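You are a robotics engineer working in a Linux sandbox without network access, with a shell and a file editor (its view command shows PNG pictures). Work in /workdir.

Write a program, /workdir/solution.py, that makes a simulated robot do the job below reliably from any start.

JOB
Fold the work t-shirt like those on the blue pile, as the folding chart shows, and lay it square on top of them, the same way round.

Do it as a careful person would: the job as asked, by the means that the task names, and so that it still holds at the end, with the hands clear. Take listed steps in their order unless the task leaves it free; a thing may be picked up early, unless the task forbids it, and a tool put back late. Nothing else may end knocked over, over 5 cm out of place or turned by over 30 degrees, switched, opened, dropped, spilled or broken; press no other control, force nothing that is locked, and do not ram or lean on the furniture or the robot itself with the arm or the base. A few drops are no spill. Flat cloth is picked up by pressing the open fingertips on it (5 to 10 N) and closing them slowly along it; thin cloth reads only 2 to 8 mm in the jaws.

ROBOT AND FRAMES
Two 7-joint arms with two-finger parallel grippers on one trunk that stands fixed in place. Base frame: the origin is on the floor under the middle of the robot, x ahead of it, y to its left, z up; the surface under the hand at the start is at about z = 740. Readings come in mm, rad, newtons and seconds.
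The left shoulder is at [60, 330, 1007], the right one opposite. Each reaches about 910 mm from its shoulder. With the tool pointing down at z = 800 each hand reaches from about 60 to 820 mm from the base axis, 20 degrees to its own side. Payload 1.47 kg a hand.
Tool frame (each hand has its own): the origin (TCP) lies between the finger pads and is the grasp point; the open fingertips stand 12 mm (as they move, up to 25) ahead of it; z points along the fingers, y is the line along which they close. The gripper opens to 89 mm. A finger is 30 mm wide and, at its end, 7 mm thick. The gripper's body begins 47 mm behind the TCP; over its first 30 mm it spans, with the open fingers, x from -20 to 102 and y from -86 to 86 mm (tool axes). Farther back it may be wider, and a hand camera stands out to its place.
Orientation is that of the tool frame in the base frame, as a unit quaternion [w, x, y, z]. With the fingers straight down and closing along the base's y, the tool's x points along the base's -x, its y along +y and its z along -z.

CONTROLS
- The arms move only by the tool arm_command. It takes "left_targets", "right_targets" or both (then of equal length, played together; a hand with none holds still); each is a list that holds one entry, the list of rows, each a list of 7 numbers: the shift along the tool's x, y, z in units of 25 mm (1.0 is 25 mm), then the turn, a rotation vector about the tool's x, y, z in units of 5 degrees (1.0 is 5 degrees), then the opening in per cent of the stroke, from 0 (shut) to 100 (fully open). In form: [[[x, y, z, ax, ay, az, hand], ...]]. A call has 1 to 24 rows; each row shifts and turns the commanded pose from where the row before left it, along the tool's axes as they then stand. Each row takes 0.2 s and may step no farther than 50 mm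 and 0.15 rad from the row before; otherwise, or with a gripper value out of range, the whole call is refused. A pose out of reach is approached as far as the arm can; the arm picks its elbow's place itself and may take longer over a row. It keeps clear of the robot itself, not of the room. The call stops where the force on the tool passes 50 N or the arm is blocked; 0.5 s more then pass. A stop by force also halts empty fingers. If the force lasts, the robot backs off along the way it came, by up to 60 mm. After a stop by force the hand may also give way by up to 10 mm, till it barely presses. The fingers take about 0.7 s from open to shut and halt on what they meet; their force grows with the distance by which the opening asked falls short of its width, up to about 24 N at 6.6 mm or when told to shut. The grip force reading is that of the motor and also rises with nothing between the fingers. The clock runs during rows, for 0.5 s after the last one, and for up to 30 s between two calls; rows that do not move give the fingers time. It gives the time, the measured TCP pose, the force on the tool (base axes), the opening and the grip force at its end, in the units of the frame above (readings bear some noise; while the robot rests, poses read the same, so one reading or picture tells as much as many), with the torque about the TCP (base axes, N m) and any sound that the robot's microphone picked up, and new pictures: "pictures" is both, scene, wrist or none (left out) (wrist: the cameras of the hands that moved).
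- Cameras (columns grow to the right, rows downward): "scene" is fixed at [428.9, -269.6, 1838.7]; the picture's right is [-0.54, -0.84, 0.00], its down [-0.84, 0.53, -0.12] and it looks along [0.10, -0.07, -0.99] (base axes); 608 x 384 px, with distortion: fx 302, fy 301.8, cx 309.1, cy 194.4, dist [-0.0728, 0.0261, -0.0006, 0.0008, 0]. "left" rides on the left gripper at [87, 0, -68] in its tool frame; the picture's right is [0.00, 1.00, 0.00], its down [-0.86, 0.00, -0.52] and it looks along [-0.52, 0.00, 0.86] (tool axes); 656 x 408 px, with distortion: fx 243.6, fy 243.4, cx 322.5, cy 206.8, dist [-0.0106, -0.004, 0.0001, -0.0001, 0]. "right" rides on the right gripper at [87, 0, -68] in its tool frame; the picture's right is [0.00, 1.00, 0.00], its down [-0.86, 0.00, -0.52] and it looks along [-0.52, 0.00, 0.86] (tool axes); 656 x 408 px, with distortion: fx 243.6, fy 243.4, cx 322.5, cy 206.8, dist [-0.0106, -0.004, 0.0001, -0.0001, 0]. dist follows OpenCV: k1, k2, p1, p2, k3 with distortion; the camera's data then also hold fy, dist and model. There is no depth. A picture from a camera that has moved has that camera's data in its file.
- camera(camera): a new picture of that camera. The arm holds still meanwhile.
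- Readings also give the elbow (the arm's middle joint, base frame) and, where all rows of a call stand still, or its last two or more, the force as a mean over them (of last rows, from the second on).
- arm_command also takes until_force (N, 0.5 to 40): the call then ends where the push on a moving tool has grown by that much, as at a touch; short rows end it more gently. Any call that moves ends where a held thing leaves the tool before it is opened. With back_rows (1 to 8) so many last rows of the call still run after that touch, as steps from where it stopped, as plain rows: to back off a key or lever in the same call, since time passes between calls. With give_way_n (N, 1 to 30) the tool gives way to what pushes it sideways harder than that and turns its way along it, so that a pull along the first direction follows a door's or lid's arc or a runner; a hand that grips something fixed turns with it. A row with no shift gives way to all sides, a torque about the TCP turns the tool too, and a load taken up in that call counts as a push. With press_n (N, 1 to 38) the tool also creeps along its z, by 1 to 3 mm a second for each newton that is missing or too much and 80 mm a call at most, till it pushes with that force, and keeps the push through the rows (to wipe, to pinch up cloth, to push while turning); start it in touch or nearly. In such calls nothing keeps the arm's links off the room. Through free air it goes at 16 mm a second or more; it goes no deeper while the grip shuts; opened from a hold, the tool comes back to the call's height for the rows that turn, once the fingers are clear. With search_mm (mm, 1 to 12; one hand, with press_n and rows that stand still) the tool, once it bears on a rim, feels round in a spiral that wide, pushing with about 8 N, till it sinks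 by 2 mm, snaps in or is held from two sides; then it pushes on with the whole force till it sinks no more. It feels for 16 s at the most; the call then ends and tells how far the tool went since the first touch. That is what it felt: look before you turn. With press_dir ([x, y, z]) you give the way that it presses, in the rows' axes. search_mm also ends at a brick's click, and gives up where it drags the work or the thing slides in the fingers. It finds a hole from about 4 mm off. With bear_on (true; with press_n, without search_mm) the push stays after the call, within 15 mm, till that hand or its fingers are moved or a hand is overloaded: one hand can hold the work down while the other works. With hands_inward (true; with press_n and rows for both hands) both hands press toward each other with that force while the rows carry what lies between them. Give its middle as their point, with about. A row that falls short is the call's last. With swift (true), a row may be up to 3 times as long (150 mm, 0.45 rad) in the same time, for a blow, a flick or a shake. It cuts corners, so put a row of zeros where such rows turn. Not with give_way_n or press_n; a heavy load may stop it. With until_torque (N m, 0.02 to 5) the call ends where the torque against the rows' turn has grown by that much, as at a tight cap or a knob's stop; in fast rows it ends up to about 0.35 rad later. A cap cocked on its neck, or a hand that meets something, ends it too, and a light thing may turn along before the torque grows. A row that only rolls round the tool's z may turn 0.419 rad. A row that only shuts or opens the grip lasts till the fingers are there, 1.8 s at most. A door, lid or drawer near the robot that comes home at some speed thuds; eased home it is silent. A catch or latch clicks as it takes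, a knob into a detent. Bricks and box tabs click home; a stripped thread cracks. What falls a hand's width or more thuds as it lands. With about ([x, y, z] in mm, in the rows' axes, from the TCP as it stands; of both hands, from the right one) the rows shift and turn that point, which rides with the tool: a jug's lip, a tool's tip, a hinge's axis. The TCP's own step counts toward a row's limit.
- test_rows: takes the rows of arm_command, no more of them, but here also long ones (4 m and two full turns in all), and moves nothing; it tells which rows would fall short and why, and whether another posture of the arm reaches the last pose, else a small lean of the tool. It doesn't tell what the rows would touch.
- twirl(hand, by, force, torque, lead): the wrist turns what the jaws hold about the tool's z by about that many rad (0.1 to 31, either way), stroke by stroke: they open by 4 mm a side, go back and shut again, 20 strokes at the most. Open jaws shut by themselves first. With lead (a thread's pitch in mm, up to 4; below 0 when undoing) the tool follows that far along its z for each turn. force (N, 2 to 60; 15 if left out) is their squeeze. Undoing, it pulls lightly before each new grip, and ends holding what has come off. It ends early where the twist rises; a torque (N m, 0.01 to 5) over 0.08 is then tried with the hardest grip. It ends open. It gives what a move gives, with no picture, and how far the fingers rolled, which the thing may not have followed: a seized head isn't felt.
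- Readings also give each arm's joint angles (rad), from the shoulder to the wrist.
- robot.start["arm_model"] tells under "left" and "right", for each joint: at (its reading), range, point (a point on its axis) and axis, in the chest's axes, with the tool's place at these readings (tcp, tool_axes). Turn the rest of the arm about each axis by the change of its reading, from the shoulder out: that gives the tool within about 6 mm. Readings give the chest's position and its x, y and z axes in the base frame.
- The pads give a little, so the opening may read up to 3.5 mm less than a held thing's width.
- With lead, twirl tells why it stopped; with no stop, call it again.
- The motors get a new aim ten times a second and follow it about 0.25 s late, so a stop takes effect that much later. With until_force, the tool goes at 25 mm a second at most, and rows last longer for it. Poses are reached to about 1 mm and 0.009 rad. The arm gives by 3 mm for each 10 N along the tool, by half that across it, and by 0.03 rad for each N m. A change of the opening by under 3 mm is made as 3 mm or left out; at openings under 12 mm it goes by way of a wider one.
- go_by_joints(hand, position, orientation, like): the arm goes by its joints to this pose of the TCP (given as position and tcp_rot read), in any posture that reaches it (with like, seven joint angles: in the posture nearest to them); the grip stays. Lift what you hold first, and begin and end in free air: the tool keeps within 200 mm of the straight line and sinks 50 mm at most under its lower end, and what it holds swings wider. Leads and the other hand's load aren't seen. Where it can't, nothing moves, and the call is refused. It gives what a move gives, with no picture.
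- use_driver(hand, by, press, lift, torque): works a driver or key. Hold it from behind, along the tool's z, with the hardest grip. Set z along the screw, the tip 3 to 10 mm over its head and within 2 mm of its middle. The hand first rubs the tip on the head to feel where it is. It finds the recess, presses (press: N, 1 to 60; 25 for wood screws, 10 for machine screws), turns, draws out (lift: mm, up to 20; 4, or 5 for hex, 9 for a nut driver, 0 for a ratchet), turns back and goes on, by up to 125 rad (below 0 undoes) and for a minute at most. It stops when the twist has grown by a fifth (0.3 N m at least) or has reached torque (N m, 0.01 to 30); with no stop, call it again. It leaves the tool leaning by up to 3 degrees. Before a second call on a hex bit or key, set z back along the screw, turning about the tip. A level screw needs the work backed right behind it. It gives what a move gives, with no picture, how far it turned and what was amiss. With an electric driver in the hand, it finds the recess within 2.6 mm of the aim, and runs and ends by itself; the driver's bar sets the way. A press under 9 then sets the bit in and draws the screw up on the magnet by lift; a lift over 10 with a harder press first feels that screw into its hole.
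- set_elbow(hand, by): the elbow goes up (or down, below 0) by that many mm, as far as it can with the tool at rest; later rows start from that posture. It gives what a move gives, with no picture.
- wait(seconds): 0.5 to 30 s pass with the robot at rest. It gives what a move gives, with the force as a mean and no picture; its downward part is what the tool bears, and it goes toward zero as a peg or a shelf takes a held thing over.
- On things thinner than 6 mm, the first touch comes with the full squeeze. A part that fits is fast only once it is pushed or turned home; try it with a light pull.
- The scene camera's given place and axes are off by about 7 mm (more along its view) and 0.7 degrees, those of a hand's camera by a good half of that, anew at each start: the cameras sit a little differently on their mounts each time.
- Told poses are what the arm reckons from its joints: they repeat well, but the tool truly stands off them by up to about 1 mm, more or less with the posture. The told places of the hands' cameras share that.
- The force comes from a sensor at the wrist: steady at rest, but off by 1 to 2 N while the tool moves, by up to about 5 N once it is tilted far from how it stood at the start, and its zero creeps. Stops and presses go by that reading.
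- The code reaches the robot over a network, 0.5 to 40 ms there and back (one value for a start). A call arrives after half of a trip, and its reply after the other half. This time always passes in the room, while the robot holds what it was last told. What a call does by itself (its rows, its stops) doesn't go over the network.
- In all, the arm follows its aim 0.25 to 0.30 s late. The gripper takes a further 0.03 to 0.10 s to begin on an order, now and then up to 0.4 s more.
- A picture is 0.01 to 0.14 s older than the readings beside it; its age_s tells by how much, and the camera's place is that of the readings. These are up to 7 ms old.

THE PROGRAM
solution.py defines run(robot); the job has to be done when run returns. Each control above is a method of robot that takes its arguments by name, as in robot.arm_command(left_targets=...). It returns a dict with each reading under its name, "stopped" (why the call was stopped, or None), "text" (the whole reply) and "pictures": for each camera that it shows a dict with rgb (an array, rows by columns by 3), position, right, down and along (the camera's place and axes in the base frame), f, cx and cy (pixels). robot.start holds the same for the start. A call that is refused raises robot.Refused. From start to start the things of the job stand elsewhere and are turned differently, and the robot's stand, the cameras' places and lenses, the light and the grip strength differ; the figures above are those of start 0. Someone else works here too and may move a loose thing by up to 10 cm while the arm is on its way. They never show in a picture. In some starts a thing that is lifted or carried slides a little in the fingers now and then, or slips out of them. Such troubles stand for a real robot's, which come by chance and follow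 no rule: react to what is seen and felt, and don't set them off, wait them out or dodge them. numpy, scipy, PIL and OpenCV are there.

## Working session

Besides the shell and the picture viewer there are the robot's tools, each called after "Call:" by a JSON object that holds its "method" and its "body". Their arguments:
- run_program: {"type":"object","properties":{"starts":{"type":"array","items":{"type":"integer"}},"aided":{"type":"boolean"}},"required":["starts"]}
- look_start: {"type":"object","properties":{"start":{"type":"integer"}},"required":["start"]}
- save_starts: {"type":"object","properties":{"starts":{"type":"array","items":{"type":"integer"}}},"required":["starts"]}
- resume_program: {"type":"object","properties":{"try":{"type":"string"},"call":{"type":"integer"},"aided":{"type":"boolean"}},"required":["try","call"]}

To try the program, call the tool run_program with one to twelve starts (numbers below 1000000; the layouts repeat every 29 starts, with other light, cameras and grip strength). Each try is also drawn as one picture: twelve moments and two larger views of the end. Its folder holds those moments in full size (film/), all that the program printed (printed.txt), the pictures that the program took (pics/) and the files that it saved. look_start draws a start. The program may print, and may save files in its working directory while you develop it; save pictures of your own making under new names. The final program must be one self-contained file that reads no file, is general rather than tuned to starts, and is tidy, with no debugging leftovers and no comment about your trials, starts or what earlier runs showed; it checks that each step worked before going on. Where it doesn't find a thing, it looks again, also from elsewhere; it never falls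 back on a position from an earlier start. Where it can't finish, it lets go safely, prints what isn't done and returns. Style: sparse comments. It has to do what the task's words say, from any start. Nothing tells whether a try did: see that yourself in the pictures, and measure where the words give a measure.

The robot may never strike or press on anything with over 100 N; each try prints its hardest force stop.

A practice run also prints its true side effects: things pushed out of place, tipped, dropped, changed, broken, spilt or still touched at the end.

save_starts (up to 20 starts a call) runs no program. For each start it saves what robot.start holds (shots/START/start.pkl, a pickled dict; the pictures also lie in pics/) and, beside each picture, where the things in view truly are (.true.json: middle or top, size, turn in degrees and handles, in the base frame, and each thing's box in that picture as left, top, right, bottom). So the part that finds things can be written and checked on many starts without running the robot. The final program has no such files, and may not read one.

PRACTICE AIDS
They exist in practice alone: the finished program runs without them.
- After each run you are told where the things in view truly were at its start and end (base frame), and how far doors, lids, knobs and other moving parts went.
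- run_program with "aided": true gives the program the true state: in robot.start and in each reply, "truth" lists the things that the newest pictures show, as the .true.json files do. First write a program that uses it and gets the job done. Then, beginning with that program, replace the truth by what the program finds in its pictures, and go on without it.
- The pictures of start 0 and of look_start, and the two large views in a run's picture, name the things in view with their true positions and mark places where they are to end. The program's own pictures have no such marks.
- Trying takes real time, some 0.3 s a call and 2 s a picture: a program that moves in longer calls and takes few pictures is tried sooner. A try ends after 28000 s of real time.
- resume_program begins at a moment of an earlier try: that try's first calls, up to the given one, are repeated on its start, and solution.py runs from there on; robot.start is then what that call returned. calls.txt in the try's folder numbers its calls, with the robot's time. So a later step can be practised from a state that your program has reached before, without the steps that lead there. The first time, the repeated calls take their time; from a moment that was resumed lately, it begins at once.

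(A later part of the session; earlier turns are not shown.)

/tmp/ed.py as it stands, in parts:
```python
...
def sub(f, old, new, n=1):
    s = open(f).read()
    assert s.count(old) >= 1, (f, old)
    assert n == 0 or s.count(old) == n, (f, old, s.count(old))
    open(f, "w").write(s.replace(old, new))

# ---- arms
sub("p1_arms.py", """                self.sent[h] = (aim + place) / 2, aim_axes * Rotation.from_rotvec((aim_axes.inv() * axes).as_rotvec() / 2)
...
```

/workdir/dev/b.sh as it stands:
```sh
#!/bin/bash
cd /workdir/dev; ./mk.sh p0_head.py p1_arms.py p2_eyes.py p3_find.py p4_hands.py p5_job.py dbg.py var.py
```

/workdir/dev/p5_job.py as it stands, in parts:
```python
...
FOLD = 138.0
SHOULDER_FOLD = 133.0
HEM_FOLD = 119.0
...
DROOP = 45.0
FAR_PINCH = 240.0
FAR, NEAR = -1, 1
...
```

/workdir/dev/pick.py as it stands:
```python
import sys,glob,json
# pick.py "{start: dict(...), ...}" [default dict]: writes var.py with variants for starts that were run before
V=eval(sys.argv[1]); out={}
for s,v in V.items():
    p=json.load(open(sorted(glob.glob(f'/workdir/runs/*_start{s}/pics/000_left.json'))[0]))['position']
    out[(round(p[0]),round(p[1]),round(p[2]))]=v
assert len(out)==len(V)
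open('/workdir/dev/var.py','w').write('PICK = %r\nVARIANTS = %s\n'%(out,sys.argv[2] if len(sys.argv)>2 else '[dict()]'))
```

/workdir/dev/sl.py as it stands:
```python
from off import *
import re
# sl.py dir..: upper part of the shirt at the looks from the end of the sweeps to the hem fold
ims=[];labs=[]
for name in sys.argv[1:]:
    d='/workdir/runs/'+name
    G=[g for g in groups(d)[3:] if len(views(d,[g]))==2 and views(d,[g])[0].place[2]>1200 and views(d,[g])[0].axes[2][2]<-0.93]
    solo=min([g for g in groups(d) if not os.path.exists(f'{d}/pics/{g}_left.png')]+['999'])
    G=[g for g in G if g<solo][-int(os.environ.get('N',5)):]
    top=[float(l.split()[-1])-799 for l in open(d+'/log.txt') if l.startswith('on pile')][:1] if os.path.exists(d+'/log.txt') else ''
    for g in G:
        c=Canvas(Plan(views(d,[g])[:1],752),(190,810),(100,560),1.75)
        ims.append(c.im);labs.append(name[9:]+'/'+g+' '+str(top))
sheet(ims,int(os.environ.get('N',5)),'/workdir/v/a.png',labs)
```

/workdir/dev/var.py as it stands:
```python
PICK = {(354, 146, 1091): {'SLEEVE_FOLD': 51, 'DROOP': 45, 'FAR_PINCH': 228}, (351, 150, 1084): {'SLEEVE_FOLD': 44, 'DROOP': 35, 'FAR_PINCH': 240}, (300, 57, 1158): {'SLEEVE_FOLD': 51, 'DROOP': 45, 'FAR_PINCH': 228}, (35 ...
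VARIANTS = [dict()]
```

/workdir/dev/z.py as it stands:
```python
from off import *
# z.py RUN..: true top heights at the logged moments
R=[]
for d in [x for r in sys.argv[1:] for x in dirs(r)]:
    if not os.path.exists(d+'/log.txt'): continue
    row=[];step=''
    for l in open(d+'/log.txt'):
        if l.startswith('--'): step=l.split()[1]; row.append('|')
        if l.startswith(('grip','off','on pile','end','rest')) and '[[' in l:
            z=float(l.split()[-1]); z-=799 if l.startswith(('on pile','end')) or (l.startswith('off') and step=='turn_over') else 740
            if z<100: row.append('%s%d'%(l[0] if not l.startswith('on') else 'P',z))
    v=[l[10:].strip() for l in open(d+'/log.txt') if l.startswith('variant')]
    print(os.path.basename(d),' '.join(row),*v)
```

Call:
{"method": "run_program", "body": {"starts": [1206,1189,1190,1191,1192,1193,1194,1195,1196,1197,1198,1199], "aided": true}}

```text
start 1206: the program ran to its end; ended at 314 s after 102 calls; force stops 0; side effects: none; picture: runs/056_start1206/film.png
truly, at the start (base frame, mm): work t-shirt middle [486.0, 18.0, 751.0], its own corners (two of the hem, then the upper outer ends) [[631.0, 68.0, 766.0], [367.0, 101.0, 790.0], [666.0, -239.0, 741.0], [300.0, 284.0, 741.0]], the middle of its top edge [638.0, 142.0, 742.0], 47% lying open
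truly, at the end (base frame, mm): work t-shirt middle [444.0, -530.0, 812.0], its own corners (two of the hem, then the upper outer ends) [[597.0, -488.0, 803.0], [548.0, -665.0, 806.0], [515.0, -544.0, 816.0], [515.0, -561.0, 818.0]], the middle of its top edge [625.0, -582.0, 800.0], 29% lying open; folded work t-shirt middle [461.0, -533.0, 789.0], turned -105.0 degrees; folded work t-shirt middle [475.0, -536.0, 769.0], turned -104.0 degrees
The shirt lies folded on the pile.

start 1189: the program ran to its end; ended at 302 s after 97 calls; force stops 0; side effects: none; picture: runs/056_start1189/film.png
truly, at the start (base frame, mm): work t-shirt middle [579.0, -48.0, 751.0], its own corners (two of the hem, then the upper outer ends) [[728.0, -13.0, 766.0], [469.0, 47.0, 790.0], [733.0, -321.0, 741.0], [420.0, 236.0, 741.0]], the middle of its top edge [742.0, 61.0, 742.0], 47% lying open
truly, at the end (base frame, mm): work t-shirt middle [513.0, -617.0, 810.0], its own corners (two of the hem, then the upper outer ends) [[658.0, -531.0, 805.0], [670.0, -691.0, 807.0], [582.0, -562.0, 815.0], [586.0, -649.0, 822.0]], the middle of its top edge [688.0, -601.0, 801.0], 28% lying open; folded work t-shirt middle [526.0, -614.0, 789.0], turned -88.0 degrees; folded work t-shirt middle [541.0, -608.0, 769.0], turned -87.0 degrees
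The shirt lies folded on the pile.

start 1190: the program ran to its end; ended at 318 s after 101 calls; force stops 0; side effects: none; picture: runs/056_start1190/film.png
truly, at the start (base frame, mm): work t-shirt middle [406.0, -12.0, 751.0], its own corners (two of the hem, then the upper outer ends) [[555.0, 20.0, 766.0], [297.0, 84.0, 790.0], [556.0, -288.0, 741.0], [252.0, 273.0, 741.0]], the middle of its top edge [571.0, 94.0, 742.0], 47% lying open
truly, at the end (base frame, mm): work t-shirt middle [398.0, -581.0, 813.0], its own corners (two of the hem, then the upper outer ends) [[497.0, -537.0, 807.0], [528.0, -672.0, 803.0], [478.0, -567.0, 808.0], [484.0, -562.0, 823.0]], the middle of its top edge [593.0, -552.0, 800.0], 29% lying open; folded work t-shirt middle [420.0, -579.0, 789.0], turned -91.0 degrees; folded work t-shirt middle [436.0, -577.0, 769.0], turned -89.0 degrees
The shirt lies folded on the pile.

start 1191: the program ran to its end; ended at 319 s after 102 calls; force stops 0; side effects: none; picture: runs/056_start1191/film.png
truly, at the start (base frame, mm): work t-shirt middle [445.0, -21.0, 751.0], its own corners (two of the hem, then the upper outer ends) [[590.0, 29.0, 766.0], [326.0, 62.0, 790.0], [625.0, -278.0, 741.0], [259.0, 246.0, 741.0]], the middle of its top edge [597.0, 103.0, 742.0], 47% lying open; folded work t-shirt middle [449.0, -570.0, 789.0], turned -79.0 degrees; folded work t-shirt middle [463.0, -566.0, 769.0], turned -78.0 degrees
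truly, at the end (base frame, mm): work t-shirt middle [435.0, -567.0, 813.0], its own corners (two of the hem, then the upper outer ends) [[554.0, -461.0, 803.0], [559.0, -626.0, 813.0], [538.0, -561.0, 820.0], [514.0, -529.0, 806.0]], the middle of its top edge [622.0, -524.0, 800.0], 30% lying open; folded work t-shirt middle [454.0, -565.0, 789.0], turned -80.0 degrees; folded work t-shirt middle [468.0, -560.0, 769.0], turned -79.0 degrees
The shirt lies folded on the pile.

start 1192: the program ran to its end; ended at 300 s after 102 calls; force stops 0; side effects: none; picture: runs/056_start1192/film.png
truly, at the start (base frame, mm): work t-shirt middle [570.0, -8.0, 751.0], its own corners (two of the hem, then the upper outer ends) [[717.0, 35.0, 766.0], [455.0, 81.0, 790.0], [738.0, -273.0, 741.0], [397.0, 267.0, 741.0]], the middle of its top edge [728.0, 109.0, 742.0], 47% lying open
truly, at the end (base frame, mm): work t-shirt middle [539.0, -531.0, 812.0], its own corners (two of the hem, then the upper outer ends) [[663.0, -433.0, 805.0], [686.0, -588.0, 803.0], [613.0, -498.0, 807.0], [633.0, -533.0, 817.0]], the middle of its top edge [721.0, -510.0, 802.0], 29% lying open; folded work t-shirt middle [552.0, -531.0, 789.0], turned -86.0 degrees; folded work t-shirt middle [568.0, -522.0, 769.0], turned -84.0 degrees
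The shirt lies folded on the pile.

start 1193: the program ran to its end; ended at 310 s after 99 calls; force stops 0; side effects: none; picture: runs/056_start1193/film.png
truly, at the start (base frame, mm): work t-shirt middle [469.0, 15.0, 751.0], its own corners (two of the hem, then the upper outer ends) [[619.0, 46.0, 766.0], [362.0, 113.0, 790.0], [615.0, -263.0, 741.0], [319.0, 303.0, 741.0]], the middle of its top edge [636.0, 118.0, 742.0], 47% lying open; folded work t-shirt middle [426.0, -569.0, 789.0], turned -92.0 degrees
truly, at the end (base frame, mm): work t-shirt middle [406.0, -561.0, 813.0], its own corners (two of the hem, then the upper outer ends) [[545.0, -484.0, 803.0], [535.0, -637.0, 803.0], [485.0, -535.0, 807.0], [490.0, -581.0, 819.0]], the middle of its top edge [596.0, -556.0, 800.0], 30% lying open; folded work t-shirt middle [430.0, -562.0, 789.0], turned -93.0 degrees; folded work t-shirt middle [447.0, -564.0, 769.0], turned -92.0 degrees
The shirt lies folded on the pile.

start 1194: the program ran to its end; ended at 301 s after 96 calls; force stops 0; side effects: none; picture: runs/056_start1194/film.png
truly, at the start (base frame, mm): work t-shirt middle [570.0, 93.0, 751.0], its own corners (two of the hem, then the upper outer ends) [[722.0, 76.0, 766.0], [497.0, 218.0, 790.0], [624.0, -217.0, 741.0], [515.0, 413.0, 741.0]], the middle of its top edge [760.0, 140.0, 742.0], 47% lying open
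truly, at the end (base frame, mm): work t-shirt middle [509.0, -475.0, 811.0], its own corners (two of the hem, then the upper outer ends) [[657.0, -384.0, 806.0], [674.0, -549.0, 808.0], [575.0, -425.0, 813.0], [576.0, -462.0, 824.0]], the middle of its top edge [686.0, -450.0, 800.0], 30% lying open; folded work t-shirt middle [521.0, -474.0, 789.0], turned -87.0 degrees; folded work t-shirt middle [536.0, -467.0, 769.0], turned -86.0 degrees
The shirt lies folded on the pile.

start 1195: the program ran to its end; ended at 308 s after 103 calls; force stops 0; side effects: none; picture: runs/056_start1195/film.png
truly, at the start (base frame, mm): work t-shirt middle [445.0, 88.0, 751.0], its own corners (two of the hem, then the upper outer ends) [[598.0, 97.0, 766.0], [353.0, 200.0, 790.0], [550.0, -208.0, 741.0], [338.0, 394.0, 741.0]], the middle of its top edge [625.0, 167.0, 742.0], 47% lying open; folded work t-shirt middle [446.0, -517.0, 789.0], turned -97.0 degrees
truly, at the end (base frame, mm): work t-shirt middle [433.0, -508.0, 814.0], its own corners (two of the hem, then the upper outer ends) [[622.0, -451.0, 805.0], [562.0, -599.0, 806.0], [512.0, -484.0, 803.0], [503.0, -523.0, 829.0]], the middle of its top edge [605.0, -515.0, 802.0], 27% lying open; folded work t-shirt middle [451.0, -511.0, 789.0], turned -97.0 degrees; folded work t-shirt middle [468.0, -518.0, 769.0], turned -96.0 degrees
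The shirt lies folded on the pile.

start 1196: the program ran to its end; ended at 309 s after 102 calls; force stops 0; side effects: none; picture: runs/056_start1196/film.png
truly, at the start (base frame, mm): work t-shirt middle [440.0, 14.0, 751.0], its own corners (two of the hem, then the upper outer ends) [[594.0, 18.0, 766.0], [352.0, 128.0, 790.0], [537.0, -285.0, 741.0], [342.0, 323.0, 741.0]], the middle of its top edge [623.0, 87.0, 742.0], 47% lying open
truly, at the end (base frame, mm): work t-shirt middle [453.0, -564.0, 812.0], its own corners (two of the hem, then the upper outer ends) [[579.0, -453.0, 804.0], [586.0, -643.0, 811.0], [539.0, -553.0, 805.0], [550.0, -575.0, 820.0]], the middle of its top edge [643.0, -532.0, 800.0], 30% lying open; folded work t-shirt middle [465.0, -556.0, 789.0], turned -85.0 degrees; folded work t-shirt middle [480.0, -547.0, 769.0], turned -84.0 degrees
The shirt lies folded on the pile.

start 1197: the program ran to its end; ended at 319 s after 99 calls; force stops 0; side effects: none; picture: runs/056_start1197/film.png
truly, at the start (base frame, mm): work t-shirt middle [485.0, -43.0, 751.0], its own corners (two of the hem, then the upper outer ends) [[629.0, 8.0, 766.0], [365.0, 38.0, 790.0], [669.0, -298.0, 741.0], [295.0, 221.0, 741.0]], the middle of its top edge [635.0, 83.0, 742.0], 47% lying open; folded work t-shirt middle [520.0, -564.0, 789.0], turned -95.0 degrees; folded work t-shirt middle [537.0, -570.0, 769.0], turned -94.0 degrees; folded work t-shirt middle [530.0, -567.0, 749.0], turned -96.0 degrees
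truly, at the end (base frame, mm): work t-shirt middle [489.0, -557.0, 811.0], its own corners (two of the hem, then the upper outer ends) [[624.0, -517.0, 807.0], [611.0, -654.0, 810.0], [569.0, -528.0, 810.0], [567.0, -585.0, 813.0]], the middle of its top edge [674.0, -593.0, 800.0], 30% lying open; folded work t-shirt middle [506.0, -559.0, 789.0], turned -97.0 degrees; folded work t-shirt middle [523.0, -566.0, 769.0], turned -96.0 degrees
The shirt lies folded on the pile.

start 1198: the program ran to its end; ended at 303 s after 97 calls; force stops 0; side effects: none; picture: runs/056_start1198/film.png
truly, at the start (base frame, mm): work t-shirt middle [391.0, -26.0, 751.0], its own corners (two of the hem, then the upper outer ends) [[541.0, 5.0, 766.0], [283.0, 71.0, 790.0], [537.0, -304.0, 741.0], [240.0, 262.0, 741.0]], the middle of its top edge [557.0, 78.0, 742.0], 47% lying open; folded work t-shirt middle [460.0, -512.0, 789.0], turned -96.0 degrees; folded work t-shirt middle [477.0, -520.0, 769.0], turned -95.0 degrees
truly, at the end (base frame, mm): work t-shirt middle [435.0, -513.0, 811.0], its own corners (two of the hem, then the upper outer ends) [[578.0, -420.0, 805.0], [575.0, -649.0, 804.0], [505.0, -504.0, 805.0], [527.0, -500.0, 814.0]], the middle of its top edge [617.0, -544.0, 800.0], 31% lying open; folded work t-shirt middle [451.0, -508.0, 789.0], turned -97.0 degrees; folded work t-shirt middle [468.0, -516.0, 769.0], turned -96.0 degrees
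The shirt lies folded on the pile.

start 1199: the program ran to its end; ended at 313 s after 98 calls; force stops 0; side effects: none; picture: runs/056_start1199/film.png
truly, at the start (base frame, mm): work t-shirt middle [418.0, 57.0, 751.0], its own corners (two of the hem, then the upper outer ends) [[569.0, 84.0, 766.0], [313.0, 158.0, 790.0], [557.0, -224.0, 741.0], [275.0, 349.0, 741.0]], the middle of its top edge [587.0, 157.0, 742.0], 47% lying open; folded work t-shirt middle [414.0, -558.0, 789.0], turned -92.0 degrees; folded work t-shirt middle [431.0, -559.0, 769.0], turned -90.0 degrees; folded work t-shirt middle [425.0, -556.0, 749.0], turned -93.0 degrees
truly, at the end (base frame, mm): work t-shirt middle [400.0, -548.0, 812.0], its own corners (two of the hem, then the upper outer ends) [[552.0, -476.0, 803.0], [530.0, -629.0, 803.0], [491.0, -548.0, 805.0], [486.0, -548.0, 825.0]], the middle of its top edge [587.0, -534.0, 800.0], 30% lying open; folded work t-shirt middle [417.0, -552.0, 789.0], turned -92.0 degrees; folded work t-shirt middle [435.0, -551.0, 769.0], turned -91.0 degrees
The shirt lies folded on the pile.
```

```bash
cd /workdir/dev; python3 z.py 056 | cut -c1-200; python3 tab.py 056; python3 sl.py 056_start1189 056_start1190 056_start1194 056_start1206
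```

```text
056_start1189 | g57 r41 | r37 | g42 r33 | g33 r33 | g31 g36 r38 | g44 o44 r44 | | r44 g48 o35 r94 | P35 | e35 e35 {'SLEEVE_FOLD': 44, 'DROOP': 35, 'FAR_PINCH': 240}
056_start1190 | g56 r31 | r60 r33 | g38 r48 | g48 r48 | g48 g41 r39 | g39 o48 r48 | | r48 g51 o42 | P42 | e42 e42 {'SLEEVE_FOLD': 51, 'DROOP': 45, 'FAR_PINCH': 228}
056_start1191 | g56 r33 | r55 r55 | g55 r32 | g32 r37 | g37 g33 r33 | g35 o51 r51 | | r51 g61 o40 r99 | P40 | e40 e39 {'SLEEVE_FOLD': 44, 'DROOP': 35, 'FAR_PINCH': 240}
056_start1192 | g56 r36 | r35 | g39 r37 | g37 r37 | g37 g36 r42 | g42 o49 r49 | | r49 g47 o37 r96 | P37 | e37 e37 {'SLEEVE_FOLD': 51, 'DROOP': 45, 'FAR_PINCH': 228}
056_start1193 | g56 r35 | r32 r28 | g29 r36 | g36 r36 | g34 g33 r32 | g38 o45 r45 | | r45 g55 o41 | P41 | e41 e41 {'SLEEVE_FOLD': 44, 'DROOP': 35, 'FAR_PINCH': 240}
056_start1194 | g56 r34 | r32 r29 | g34 r31 | g31 r36 | g36 g37 r37 | g40 o52 r52 | | r52 g52 o36 r95 | P36 | e36 e36 {'SLEEVE_FOLD': 51, 'DROOP': 45, 'FAR_PINCH': 228}
056_start1195 | g56 r37 | r39 r25 | g33 r32 | g32 r35 | g35 g42 r32 | g41 o58 r58 | | r58 g59 o42 | P42 | e42 e42 {'SLEEVE_FOLD': 44, 'DROOP': 35, 'FAR_PINCH': 240}
056_start1196 | g56 r32 | r59 r33 | g33 r43 | g43 r43 | g43 g35 r34 | g35 o47 r47 | | r47 g50 o38 r97 | P38 | e38 e38 {'SLEEVE_FOLD': 51, 'DROOP': 45, 'FAR_PINCH': 228}
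056_start1197 | g56 r34 | r57 r32 | g31 r29 | g29 r31 | g31 g33 r31 | g45 o44 r44 | | r44 g48 o39 r98 | P39 | e39 e39 {'SLEEVE_FOLD': 44, 'DROOP': 35, 'FAR_PINCH': 240}
056_start1198 | g56 r35 | r35 r32 | g43 r32 | g32 r36 | g36 g33 r42 | g46 o45 r45 | | r45 g43 o40 r99 | P40 | e40 e40 {'SLEEVE_FOLD': 51, 'DROOP': 45, 'FAR_PINCH': 228}
056_start1199 | g56 r34 | r50 r47 | g47 r35 | g34 r37 | g37 g36 r32 | g38 o44 r44 | | r44 g52 o39 r98 | P39 | e39 e39 {'SLEEVE_FOLD': 44, 'DROOP': 35, 'FAR_PINCH': 240}
056_start1206 | g56 r35 | r51 r59 | g59 r47 | g47 r47 | g48 g38 r38 | g37 o42 r42 | | r42 g46 o38 r97 | P38 | e38 e38 {'SLEEVE_FOLD': 51, 'DROOP': 45, 'FAR_PINCH': 228}
1189 table w [247 262 260 246 226] neck   3 | packet [ 124 -127  133 -131  131 -131] end [339, 351, 341] neck   0 | hang   0 | pile (near+) neck  -6 sh [ 126. -151.] w 277
1190 table w [236 260 265 248 238] neck  -7 | packet [ 115 -123  126 -125  120 -128] end [360, 364, 348] neck -21 | hang -12 | pile (near+) neck -33 sh [ 100. -138.] w 237
1191 table w [248 268 264 257 232] neck  -4 | packet [ 125 -121  134 -135  143 -142] end [360, 370, 360] neck  -3 | hang  -7 | pile (near+) neck -12 sh [ 134. -133.] w 266
1192 table w [248 262 268 253 231] neck   0 | packet [ 126 -125  130 -130  136 -133] end [356, 362, 352] neck  -1 | hang   2 | pile (near+) neck  -8 sh [ 128. -154.] w 281
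1193 table w [258 269 267 244 234] neck   6 | packet [ 128 -129  130 -135  139 -138] end [358, 368, 360] neck   0 | hang  -4 | pile (near+) neck -14 sh [ 134. -148.] w 281
1194 table w [238 264 274 263 226] neck   2 | packet [ 124 -126  140 -134  141 -145] end [345, 346, 334] neck -10 | hang   6 | pile (near+) neck -14 sh [ 156. -148.] w 303
1195 table w [245 259 268 253 236] neck   0 | packet [ 128 -123  127 -128  138 -133] end [327, 342, 334] neck  -5 | hang -12 | pile (near+) neck -12 sh [ 133. -144.] w 277
1196 table w [249 267 262 242 237] neck  -3 | packet [ 120 -124  131 -134  136 -138] end [361, 371, 367] neck  -1 | hang -12 | pile (near+) neck -12 sh [ 139. -134.] w 273
1197 table w [242 266 266 248 236] neck  15 | packet [ 121 -124  132 -136  142 -140] end [354, 362, 357] neck  12 | hang   5 | pile (near+) neck  13 sh [ 146. -146.] w 291
1198 table w [243 269 275 251 237] neck  -2 | packet [ 122 -124  136 -130  145 -144] end [359, 365, 353] neck  -8 | hang   9 | pile (near+) neck   7 sh [ 156. -139.] w 294
1199 table w [257 270 268 252 234] neck   0 | packet [ 127 -128  134 -135  142 -136] end [351, 362, 352] neck  -5 | hang -18 | pile (near+) neck -24 sh [ 117. -154.] w 271
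1206 table w [249 271 277 259 230] neck   7 | packet [ 124 -120  129 -133  144 -142] end [353, 359, 355] neck  -1 | hang  -1 | pile (near+) neck   3 sh [ 134. -130.] w 264
```

View /workdir/v/a.png

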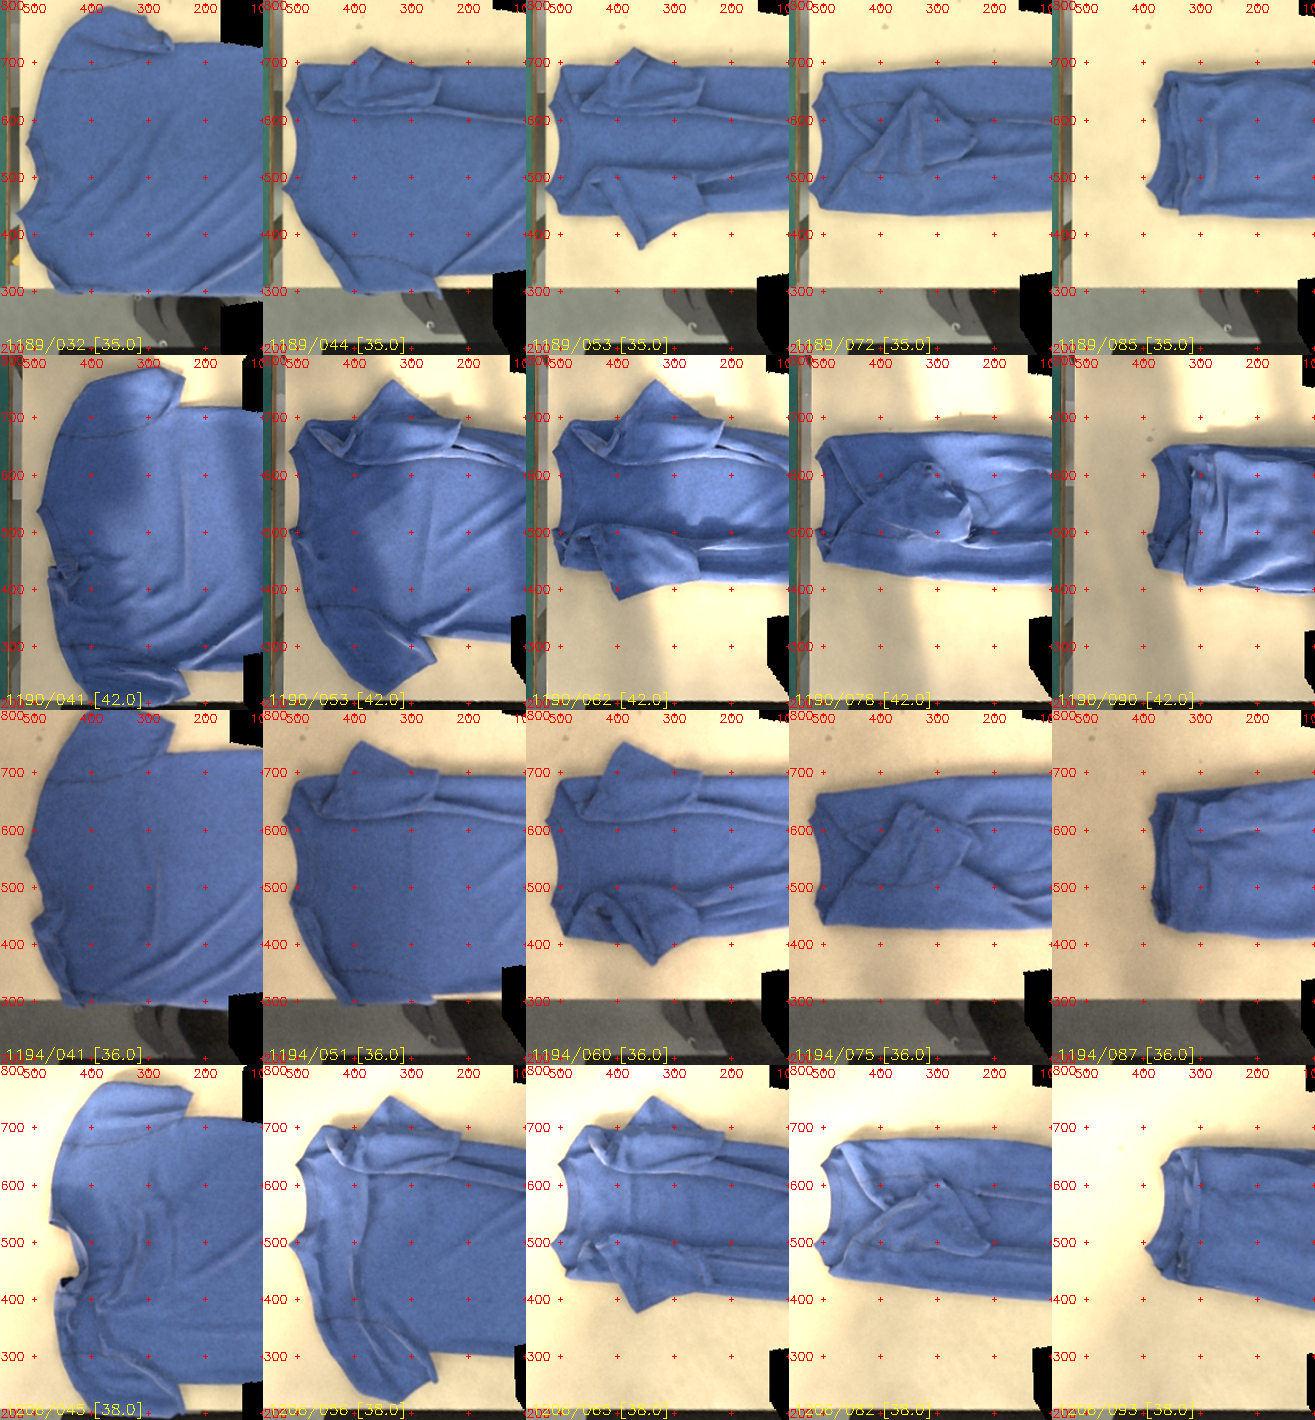

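```bash
cd /workdir/dev; python3 tab.py 055; python3 fu.py 056
```

```text
1189 table w [253 264 265 255 229] neck  -2 | packet [ 125 -128  133 -127  138 -139] end [350, 356, 349] neck   0 | hang   5 | pile (near+) neck   3 sh [ 150. -141.] w 290
1190 table w [282 278 275 251 234] neck  10 | packet [ 139 -140  143 -139  138 -137] end [348, 362, 356] neck   8 | hang   0 | pile (near+) neck   2 sh [ 146. -135.] w 281
1191 table w [266 274 272 258 240] neck   6 | packet [ 134 -131  133 -136  142 -139] end [368, 372, 366] neck   3 | hang  18 | pile (near+) neck   6 sh [ 152. -113.] w 264
1192 table w [271 261 262 254 240] neck   0 | packet [ 133 -134  130 -130  135 -133] end [365, 370, 365] neck   2 | hang  12 | pile (near+) neck   0 sh [ 146. -151.] w 296
1194 table w [253 261 265 251 226] neck  -2 | packet [ 124 -128  129 -123  131 -136] end [354, 363, 356] neck  -2 | hang   4 | pile (near+) neck   0 sh [ 142. -146.] w 288
1195 table w [273 266 260 240 233] neck   1 | packet [ 131 -135  134 -128  131 -134] end [356, 364, 345] neck  -2 | hang  16 | pile (near+) neck   0 sh [ 133. -135.] w 268
1196 table w [264 266 260 250 231] neck   1 | packet [ 131 -132  132 -134  134 -133] end [362, 370, 364] neck   2 | hang   0 | pile (near+) neck  -2 sh [ 138. -136.] w 274
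1197 table w [261 270 268 246 238] neck   0 | packet [ 127 -126  128 -135  135 -130] end [353, 359, 349] neck  -2 | hang  -5 | pile (near+) neck  -9 sh [ 127. -127.] w 253
1198 table w [276 273 272 252 236] neck   4 | packet [ 136 -140  140 -134  137 -139] end [363, 376, 364] neck  -1 | hang   6 | pile (near+) neck   7 sh [ 155. -137.] w 292
1199 table w [273 276 269 248 238] neck   0 | packet [ 135 -134  136 -137  146 -138] end [360, 368, 359] neck  -2 | hang   1 | pile (near+) neck -19 sh [ 120. -160.] w 280
1206 table w [267 265 259 239 243] neck  -2 | packet [ 132 -131  130 -134  133 -132] end [363, 370, 357] neck  -2 | hang  -8 | pile (near+) neck  -7 sh [ 142. -126.] w 268
056_start1189 099 119 pile 4.7 packet turn 3.2 neck [15.  1.] foot [ -5. 363.] 0.66
056_start1190 104 123 pile 1.2 packet turn 5.1 neck [15. -3.] foot [-17. 357.] 0.55
056_start1191 104 125 pile 13.2 packet turn -0.3 neck [ 4. -6.] foot [  6. 356.] 0.7
056_start1192 108 125 pile 7.6 packet turn 1.7 neck [13. -0.] foot [  2. 362.] 0.73
056_start1193 103 121 pile -1.0 packet turn 1.0 neck [8. 3.] foot [  2. 365.] 0.65
056_start1194 101 118 pile 6.1 packet turn 2.4 neck [14. -2.] foot [ -1. 360.] 0.71
056_start1195 108 125 pile -5.2 packet turn 0.0 neck [6. 9.] foot [  6. 371.] 0.64
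056_start1196 107 125 pile 6.9 packet turn 1.1 neck [ 5. -9.] foot [ -2. 353.] 0.65
056_start1197 103 121 pile -4.3 packet turn -3.8 neck [-13.  -1.] foot [ 11. 360.] 0.67
056_start1198 103 120 pile -4.2 packet turn -1.2 neck [-20.   0.] foot [-13. 362.] 0.62
056_start1199 103 121 pile 0.5 packet turn 1.0 neck [13. -0.] foot [  7. 362.] 0.71
056_start1206 107 125 pile -12.5 packet turn -2.1 neck [-5. -2.] foot [  8. 359.] 0.8
```

View /workdir/v/a.png

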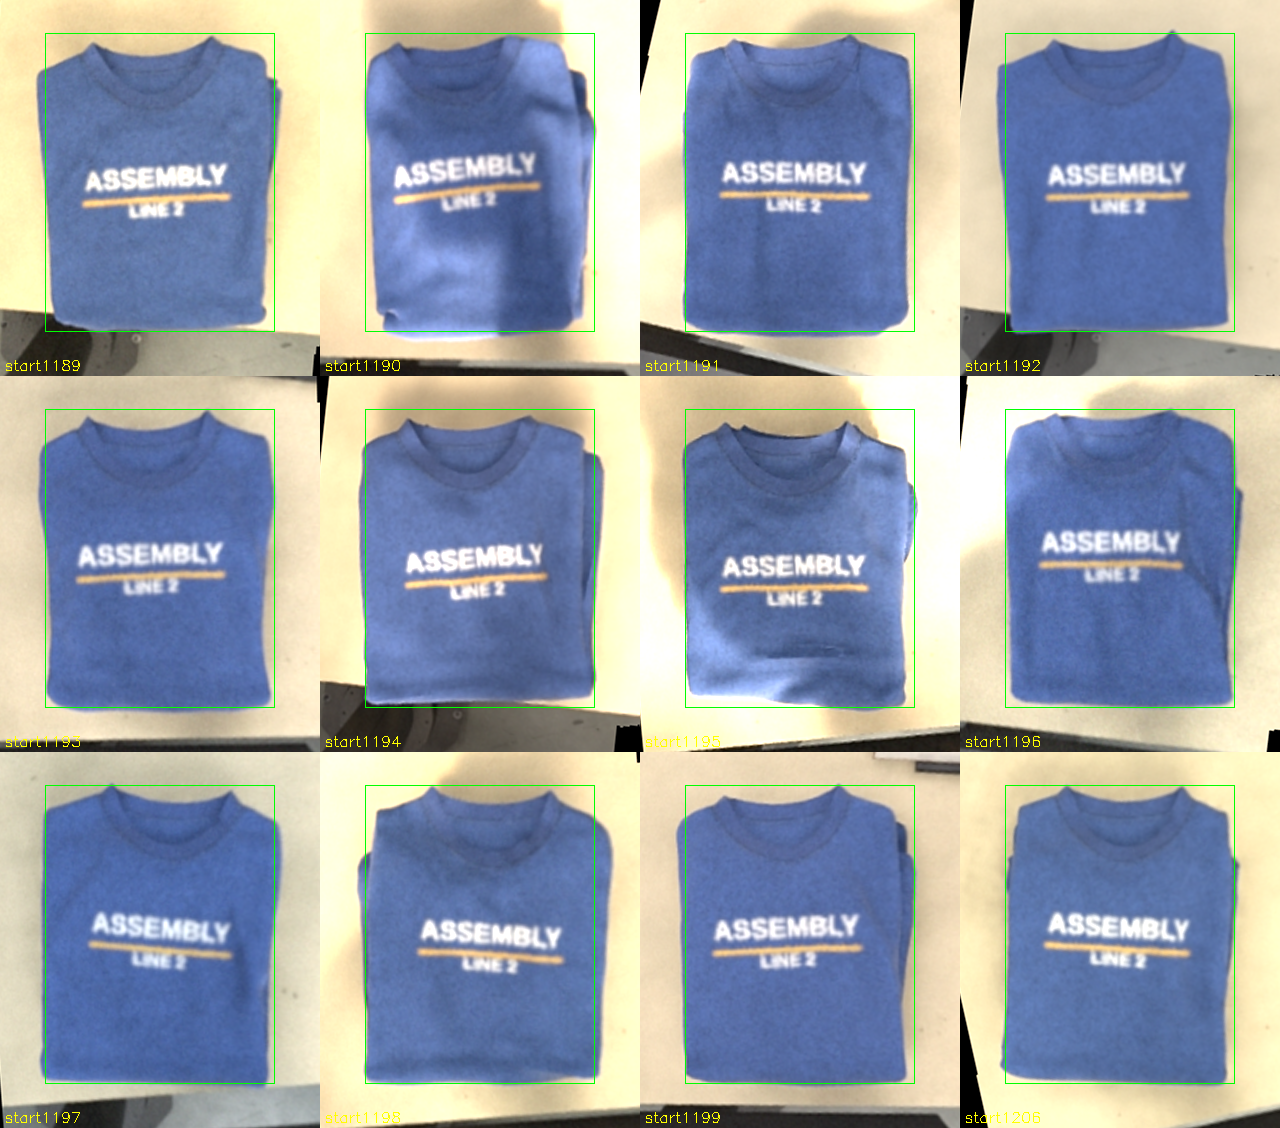

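```bash
cd /workdir/dev; python3 hm2.py 056
```

```text
056_start1189 base 220 good 0.99 q 0.50 [ 7. 14. 18. 26. 28.] true top 35.0
056_start1190 base 216 good 0.98 q 0.60 [ 7. 17. 26. 36. 40.] true top 42.0
056_start1191 base 229 good 0.96 q 0.56 [10. 19. 25. 35. 37.] true top 40.0
056_start1192 base 217 good 0.98 q 0.57 [12. 19. 22. 30. 35.] true top 37.0
056_start1193 base 221 good 0.97 q 0.43 [ 7. 18. 26. 38. 50.] true top 41.0
056_start1194 base 222 good 0.97 q 0.63 [12. 20. 23. 29. 34.] true top 36.0
056_start1195 base 219 good 0.99 q 0.63 [ 7. 20. 24. 32. 36.] true top 42.0
056_start1196 base 225 good 0.97 q 0.44 [12. 21. 25. 33. 39.] true top 38.0
056_start1197 base 218 good 0.98 q 0.48 [13. 18. 21. 30. 50.] true top 39.0
056_start1198 base 221 good 0.97 q 0.53 [ 7. 15. 22. 33. 38.] true top 40.0
056_start1199 base 223 good 0.93 q 0.50 [ 9. 20. 26. 36. 39.] true top 39.0
056_start1206 base 220 good 0.98 q 0.50 [ 8. 18. 24. 33. 37.] true top 38.0
```

View /workdir/v/a.png

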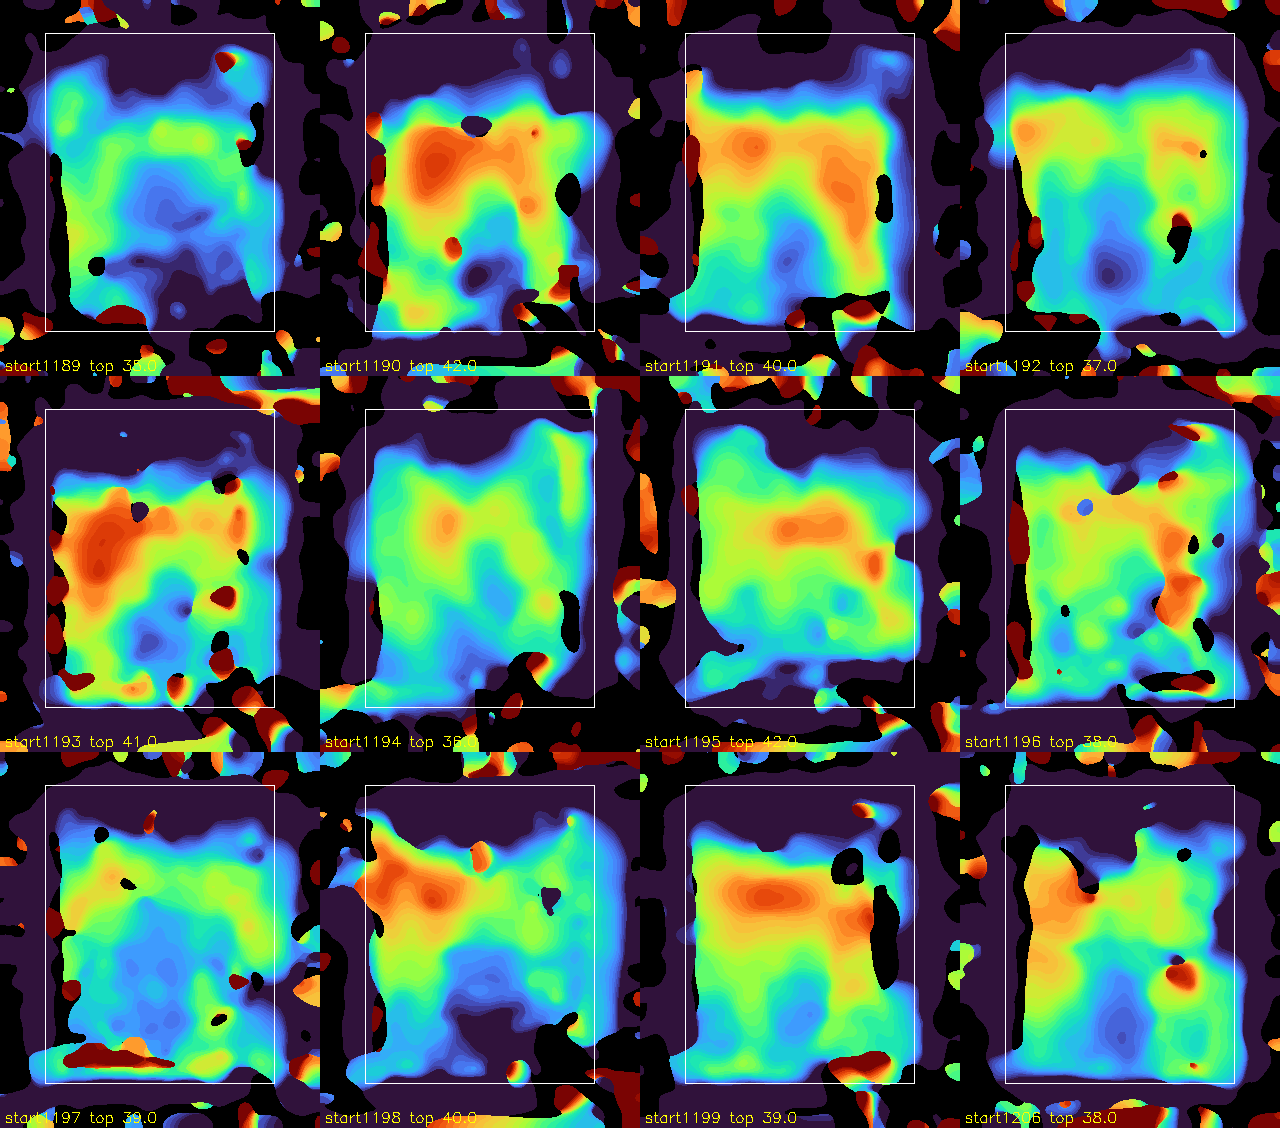

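```bash
cd /workdir/dev; cat fin.py; python3 fin.py 055 "on pile"; python3 fin.py 056 "on pile"
```

```text
from off import *
import re
# fin.py RUN [tag]: packet on the pile, with the outline of the pile's top shirt as measured before
tag=sys.argv[2] if len(sys.argv)>2 else 'on pile'
ims=[];labs=[]
for d in dirs(sys.argv[1]):
    L=open(d+'/log.txt').read().replace('np.float64','').replace('array','').split('\n')
    Ps=[json.loads(l[5:]) for l in L if l.startswith('   P')]
    Ps=[p for p in Ps if p['tag']==tag]
    if not Ps: continue
    pos=np.array(Ps[-1]['position'])
    g=[os.path.basename(p)[:3] for p in sorted(glob.glob(d+'/pics/*_right.json')) if length(np.array(json.load(open(p))['position'])-pos)<0.2][-1]
    k=next(i for i,l in enumerate(L) if l.startswith('-- turn_over'))
    piles=[l for l in L[:k] if l.startswith('pile')]
    v=[float(x) for x in re.findall(r'-?\d+\.?\d*',piles[-1] if tag=='on pile' else piles[1])]
    c=np.array(v[:2]); ang=v[2]
    T=[json.loads(l[5:]) for l in L if l.startswith('   T')]
    t=[x for x in T if x['tag']==tag][-1]
    if tag!='on pile' and t['pile']:
        top=max(t['pile'],key=lambda p:p['centre'][2])
        if top['centre'][2]>785: c=np.array(top['centre'][:2]); ang=top['yaw']+90
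    P=Frame(c+178*unit(ang),ang)
    plan=Plan(views(d,[g]),float(os.environ.get('Z',815)))
    res=float(os.environ.get('RES',1.1))
    a,b=np.meshgrid(np.arange(200,-200,-res),np.arange(-50,420,res))
    uv=cells(P.origin+a[...,None]*P.left-b[...,None]*P.up).astype(np.float32)
    med=np.median(plan.rgb[plan.cloth].max(1))
    im=np.ascontiguousarray(np.clip(255*(cv2.remap(plan.rgb,uv,None,cv2.INTER_CUBIC).clip(0)*(160/med)/255)**0.9,0,255).astype(np.uint8)[...,::-1])
    px=lambda a,b:(int((200-a)/res),int((b+50)/res))
    cv2.rectangle(im,px(143,-8),px(-143,364),(0,255,0),1)
    for p in t['shirt']['corners']: cv2.circle(im,px(*P.of(np.array(p[:2]))),3,(0,0,255),-1)
    for p in t['shirt']['own_corners']: cv2.circle(im,px(*P.of(np.array(p[:2]))),3,(0,255,255),1)
    cv2.circle(im,px(*P.of(np.array(t['shirt']['neck'][:2]))),3,(255,255,255),-1)
    print(os.path.basename(d),L[0][11:],'corners',[P.of(np.array(p[:2])).round().astype(int).tolist()+[int(p[2]-799)] for p in t['shirt']['corners']],'neck',P.of(np.array(t['shirt']['neck'][:2])).round(),'top',t['shirt']['top_z']-799)
    ims.append(im);labs.append(os.path.basename(d)[4:]+' top %d'%(t['shirt']['top_z']-799))
sheet(ims,int(os.environ.get('C',4)),'/workdir/v/a.png',labs)
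055_start1189 {} corners [[-137, 354, 25], [-150, 30, 2], [141, 29, 12], [136, 350, 26]] neck [-3. 14.] top 36.0
055_start1190 {} corners [[-132, 353, 23], [-146, 23, 2], [135, 22, -4], [125, 359, 19]] neck [-3.  5.] top 42.0
055_start1191 {} corners [[-138, 356, 11], [-152, 24, 0], [113, 13, 8], [139, 363, 20]] neck [-6.  7.] top 41.0
055_start1192 {} corners [[-128, 361, 20], [-146, 29, 5], [151, 32, 9], [134, 360, 10]] neck [ 0. 10.] top 46.0
055_start1194 {} corners [[-122, 356, 25], [-143, 25, -4], [145, 20, 7], [135, 348, 26]] neck [-1.  3.] top 43.0
055_start1195 {} corners [[-133, 30, 13], [134, 31, 9], [118, 365, 11], [-135, 343, 19]] neck [-1. 16.] top 43.0
055_start1196 {} corners [[-128, 363, 14], [-140, 21, 2], [136, 21, 2], [129, 357, 11]] neck [2. 6.] top 36.0
055_start1197 {} corners [[-127, 26, 0], [127, 18, 15], [130, 358, 12], [-123, 353, 27]] neck [10. 16.] top 40.0
055_start1198 {} corners [[-157, 32, 15], [141, 24, 1], [129, 359, 16], [-137, 357, 17]] neck [-10.  11.] top 33.0
055_start1199 {} corners [[-133, 353, 16], [-119, 24, 18], [160, 34, -19], [128, 362, 15]] neck [20. 12.] top 44.0
055_start1206 {} corners [[-143, 23, -3], [125, 21, 14], [137, 355, 20], [-131, 351, 16]] neck [8. 6.] top 45.0
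056_start1189 {'SLEEVE_FOLD': 44, 'DROOP': 35, 'FAR_PINCH': 240} corners [[-128, 343, 20], [-126, 20, 12], [151, 39, 6], [125, 348, 21]] neck [ 7. 17.] top 35.0
056_start1190 {'SLEEVE_FOLD': 51, 'DROOP': 45, 'FAR_PINCH': 228} corners [[-115, 347, 14], [-103, 10, 20], [136, 18, 2], [115, 363, 11]] neck [29.  6.] top 42.0
056_start1191 {'SLEEVE_FOLD': 44, 'DROOP': 35, 'FAR_PINCH': 240} corners [[-131, 347, 8], [-135, 24, 16], [131, 13, 5], [141, 346, 24]] neck [12.  6.] top 40.0
056_start1192 {'SLEEVE_FOLD': 51, 'DROOP': 45, 'FAR_PINCH': 228} corners [[-133, 346, 24], [-128, 11, 1], [153, 29, 7], [131, 361, 20]] neck [9. 8.] top 37.0
056_start1193 {'SLEEVE_FOLD': 44, 'DROOP': 35, 'FAR_PINCH': 240} corners [[-136, 357, 18], [-134, 22, 6], [148, 31, -1], [127, 359, 8]] neck [15. 12.] top 41.0
056_start1194 {'SLEEVE_FOLD': 51, 'DROOP': 45, 'FAR_PINCH': 228} corners [[-139, 347, 13], [-156, 52, -4], [147, 34, 2], [142, 349, 22]] neck [14. 13.] top 36.0
056_start1195 {'SLEEVE_FOLD': 44, 'DROOP': 35, 'FAR_PINCH': 240} corners [[-133, 39, 1], [144, 38, 6], [132, 345, 14], [-129, 361, 15]] neck [13. 27.] top 42.0
056_start1196 {'SLEEVE_FOLD': 51, 'DROOP': 45, 'FAR_PINCH': 228} corners [[-129, 359, 18], [-138, 33, 11], [135, 8, -2], [134, 348, 19]] neck [14.  0.] top 38.0
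056_start1197 {'SLEEVE_FOLD': 44, 'DROOP': 35, 'FAR_PINCH': 240} corners [[-146, 28, 1], [146, 15, 1], [146, 347, 17], [-130, 360, 20]] neck [-13.   6.] top 39.0
056_start1198 {'SLEEVE_FOLD': 51, 'DROOP': 45, 'FAR_PINCH': 228} corners [[-162, 42, -7], [130, 23, 10], [139, 360, 20], [-142, 353, 27]] neck [-13.  12.] top 40.0
056_start1199 {'SLEEVE_FOLD': 44, 'DROOP': 35, 'FAR_PINCH': 240} corners [[-129, 356, 18], [-118, 26, 10], [154, 29, -8], [138, 351, 19]] neck [24. 10.] top 39.0
056_start1206 {'SLEEVE_FOLD': 51, 'DROOP': 45, 'FAR_PINCH': 228} corners [[-135, 17, 5], [129, 10, 2], [141, 345, 14], [-134, 348, 12]] neck [-3.  3.] top 38.0
```

```bash
cd /workdir/dev; python3 - <<'E'
exec(open("/tmp/ed.py").read().split("# ---- arms")[0])
sub("p5_job.py", "SHOULDER_FOLD = 133.0", "SHOULDER_FOLD = 135.0")
sub("p5_job.py", "FAR_PINCH = 240.0", "FAR_PINCH = 232.0")
E
python3 pick.py "{}" "[dict(SLEEVE_FOLD=57,DROOP=28),dict(SLEEVE_FOLD=52,DROOP=12)]"; ./b.sh
```

```text
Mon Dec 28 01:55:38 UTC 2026
```

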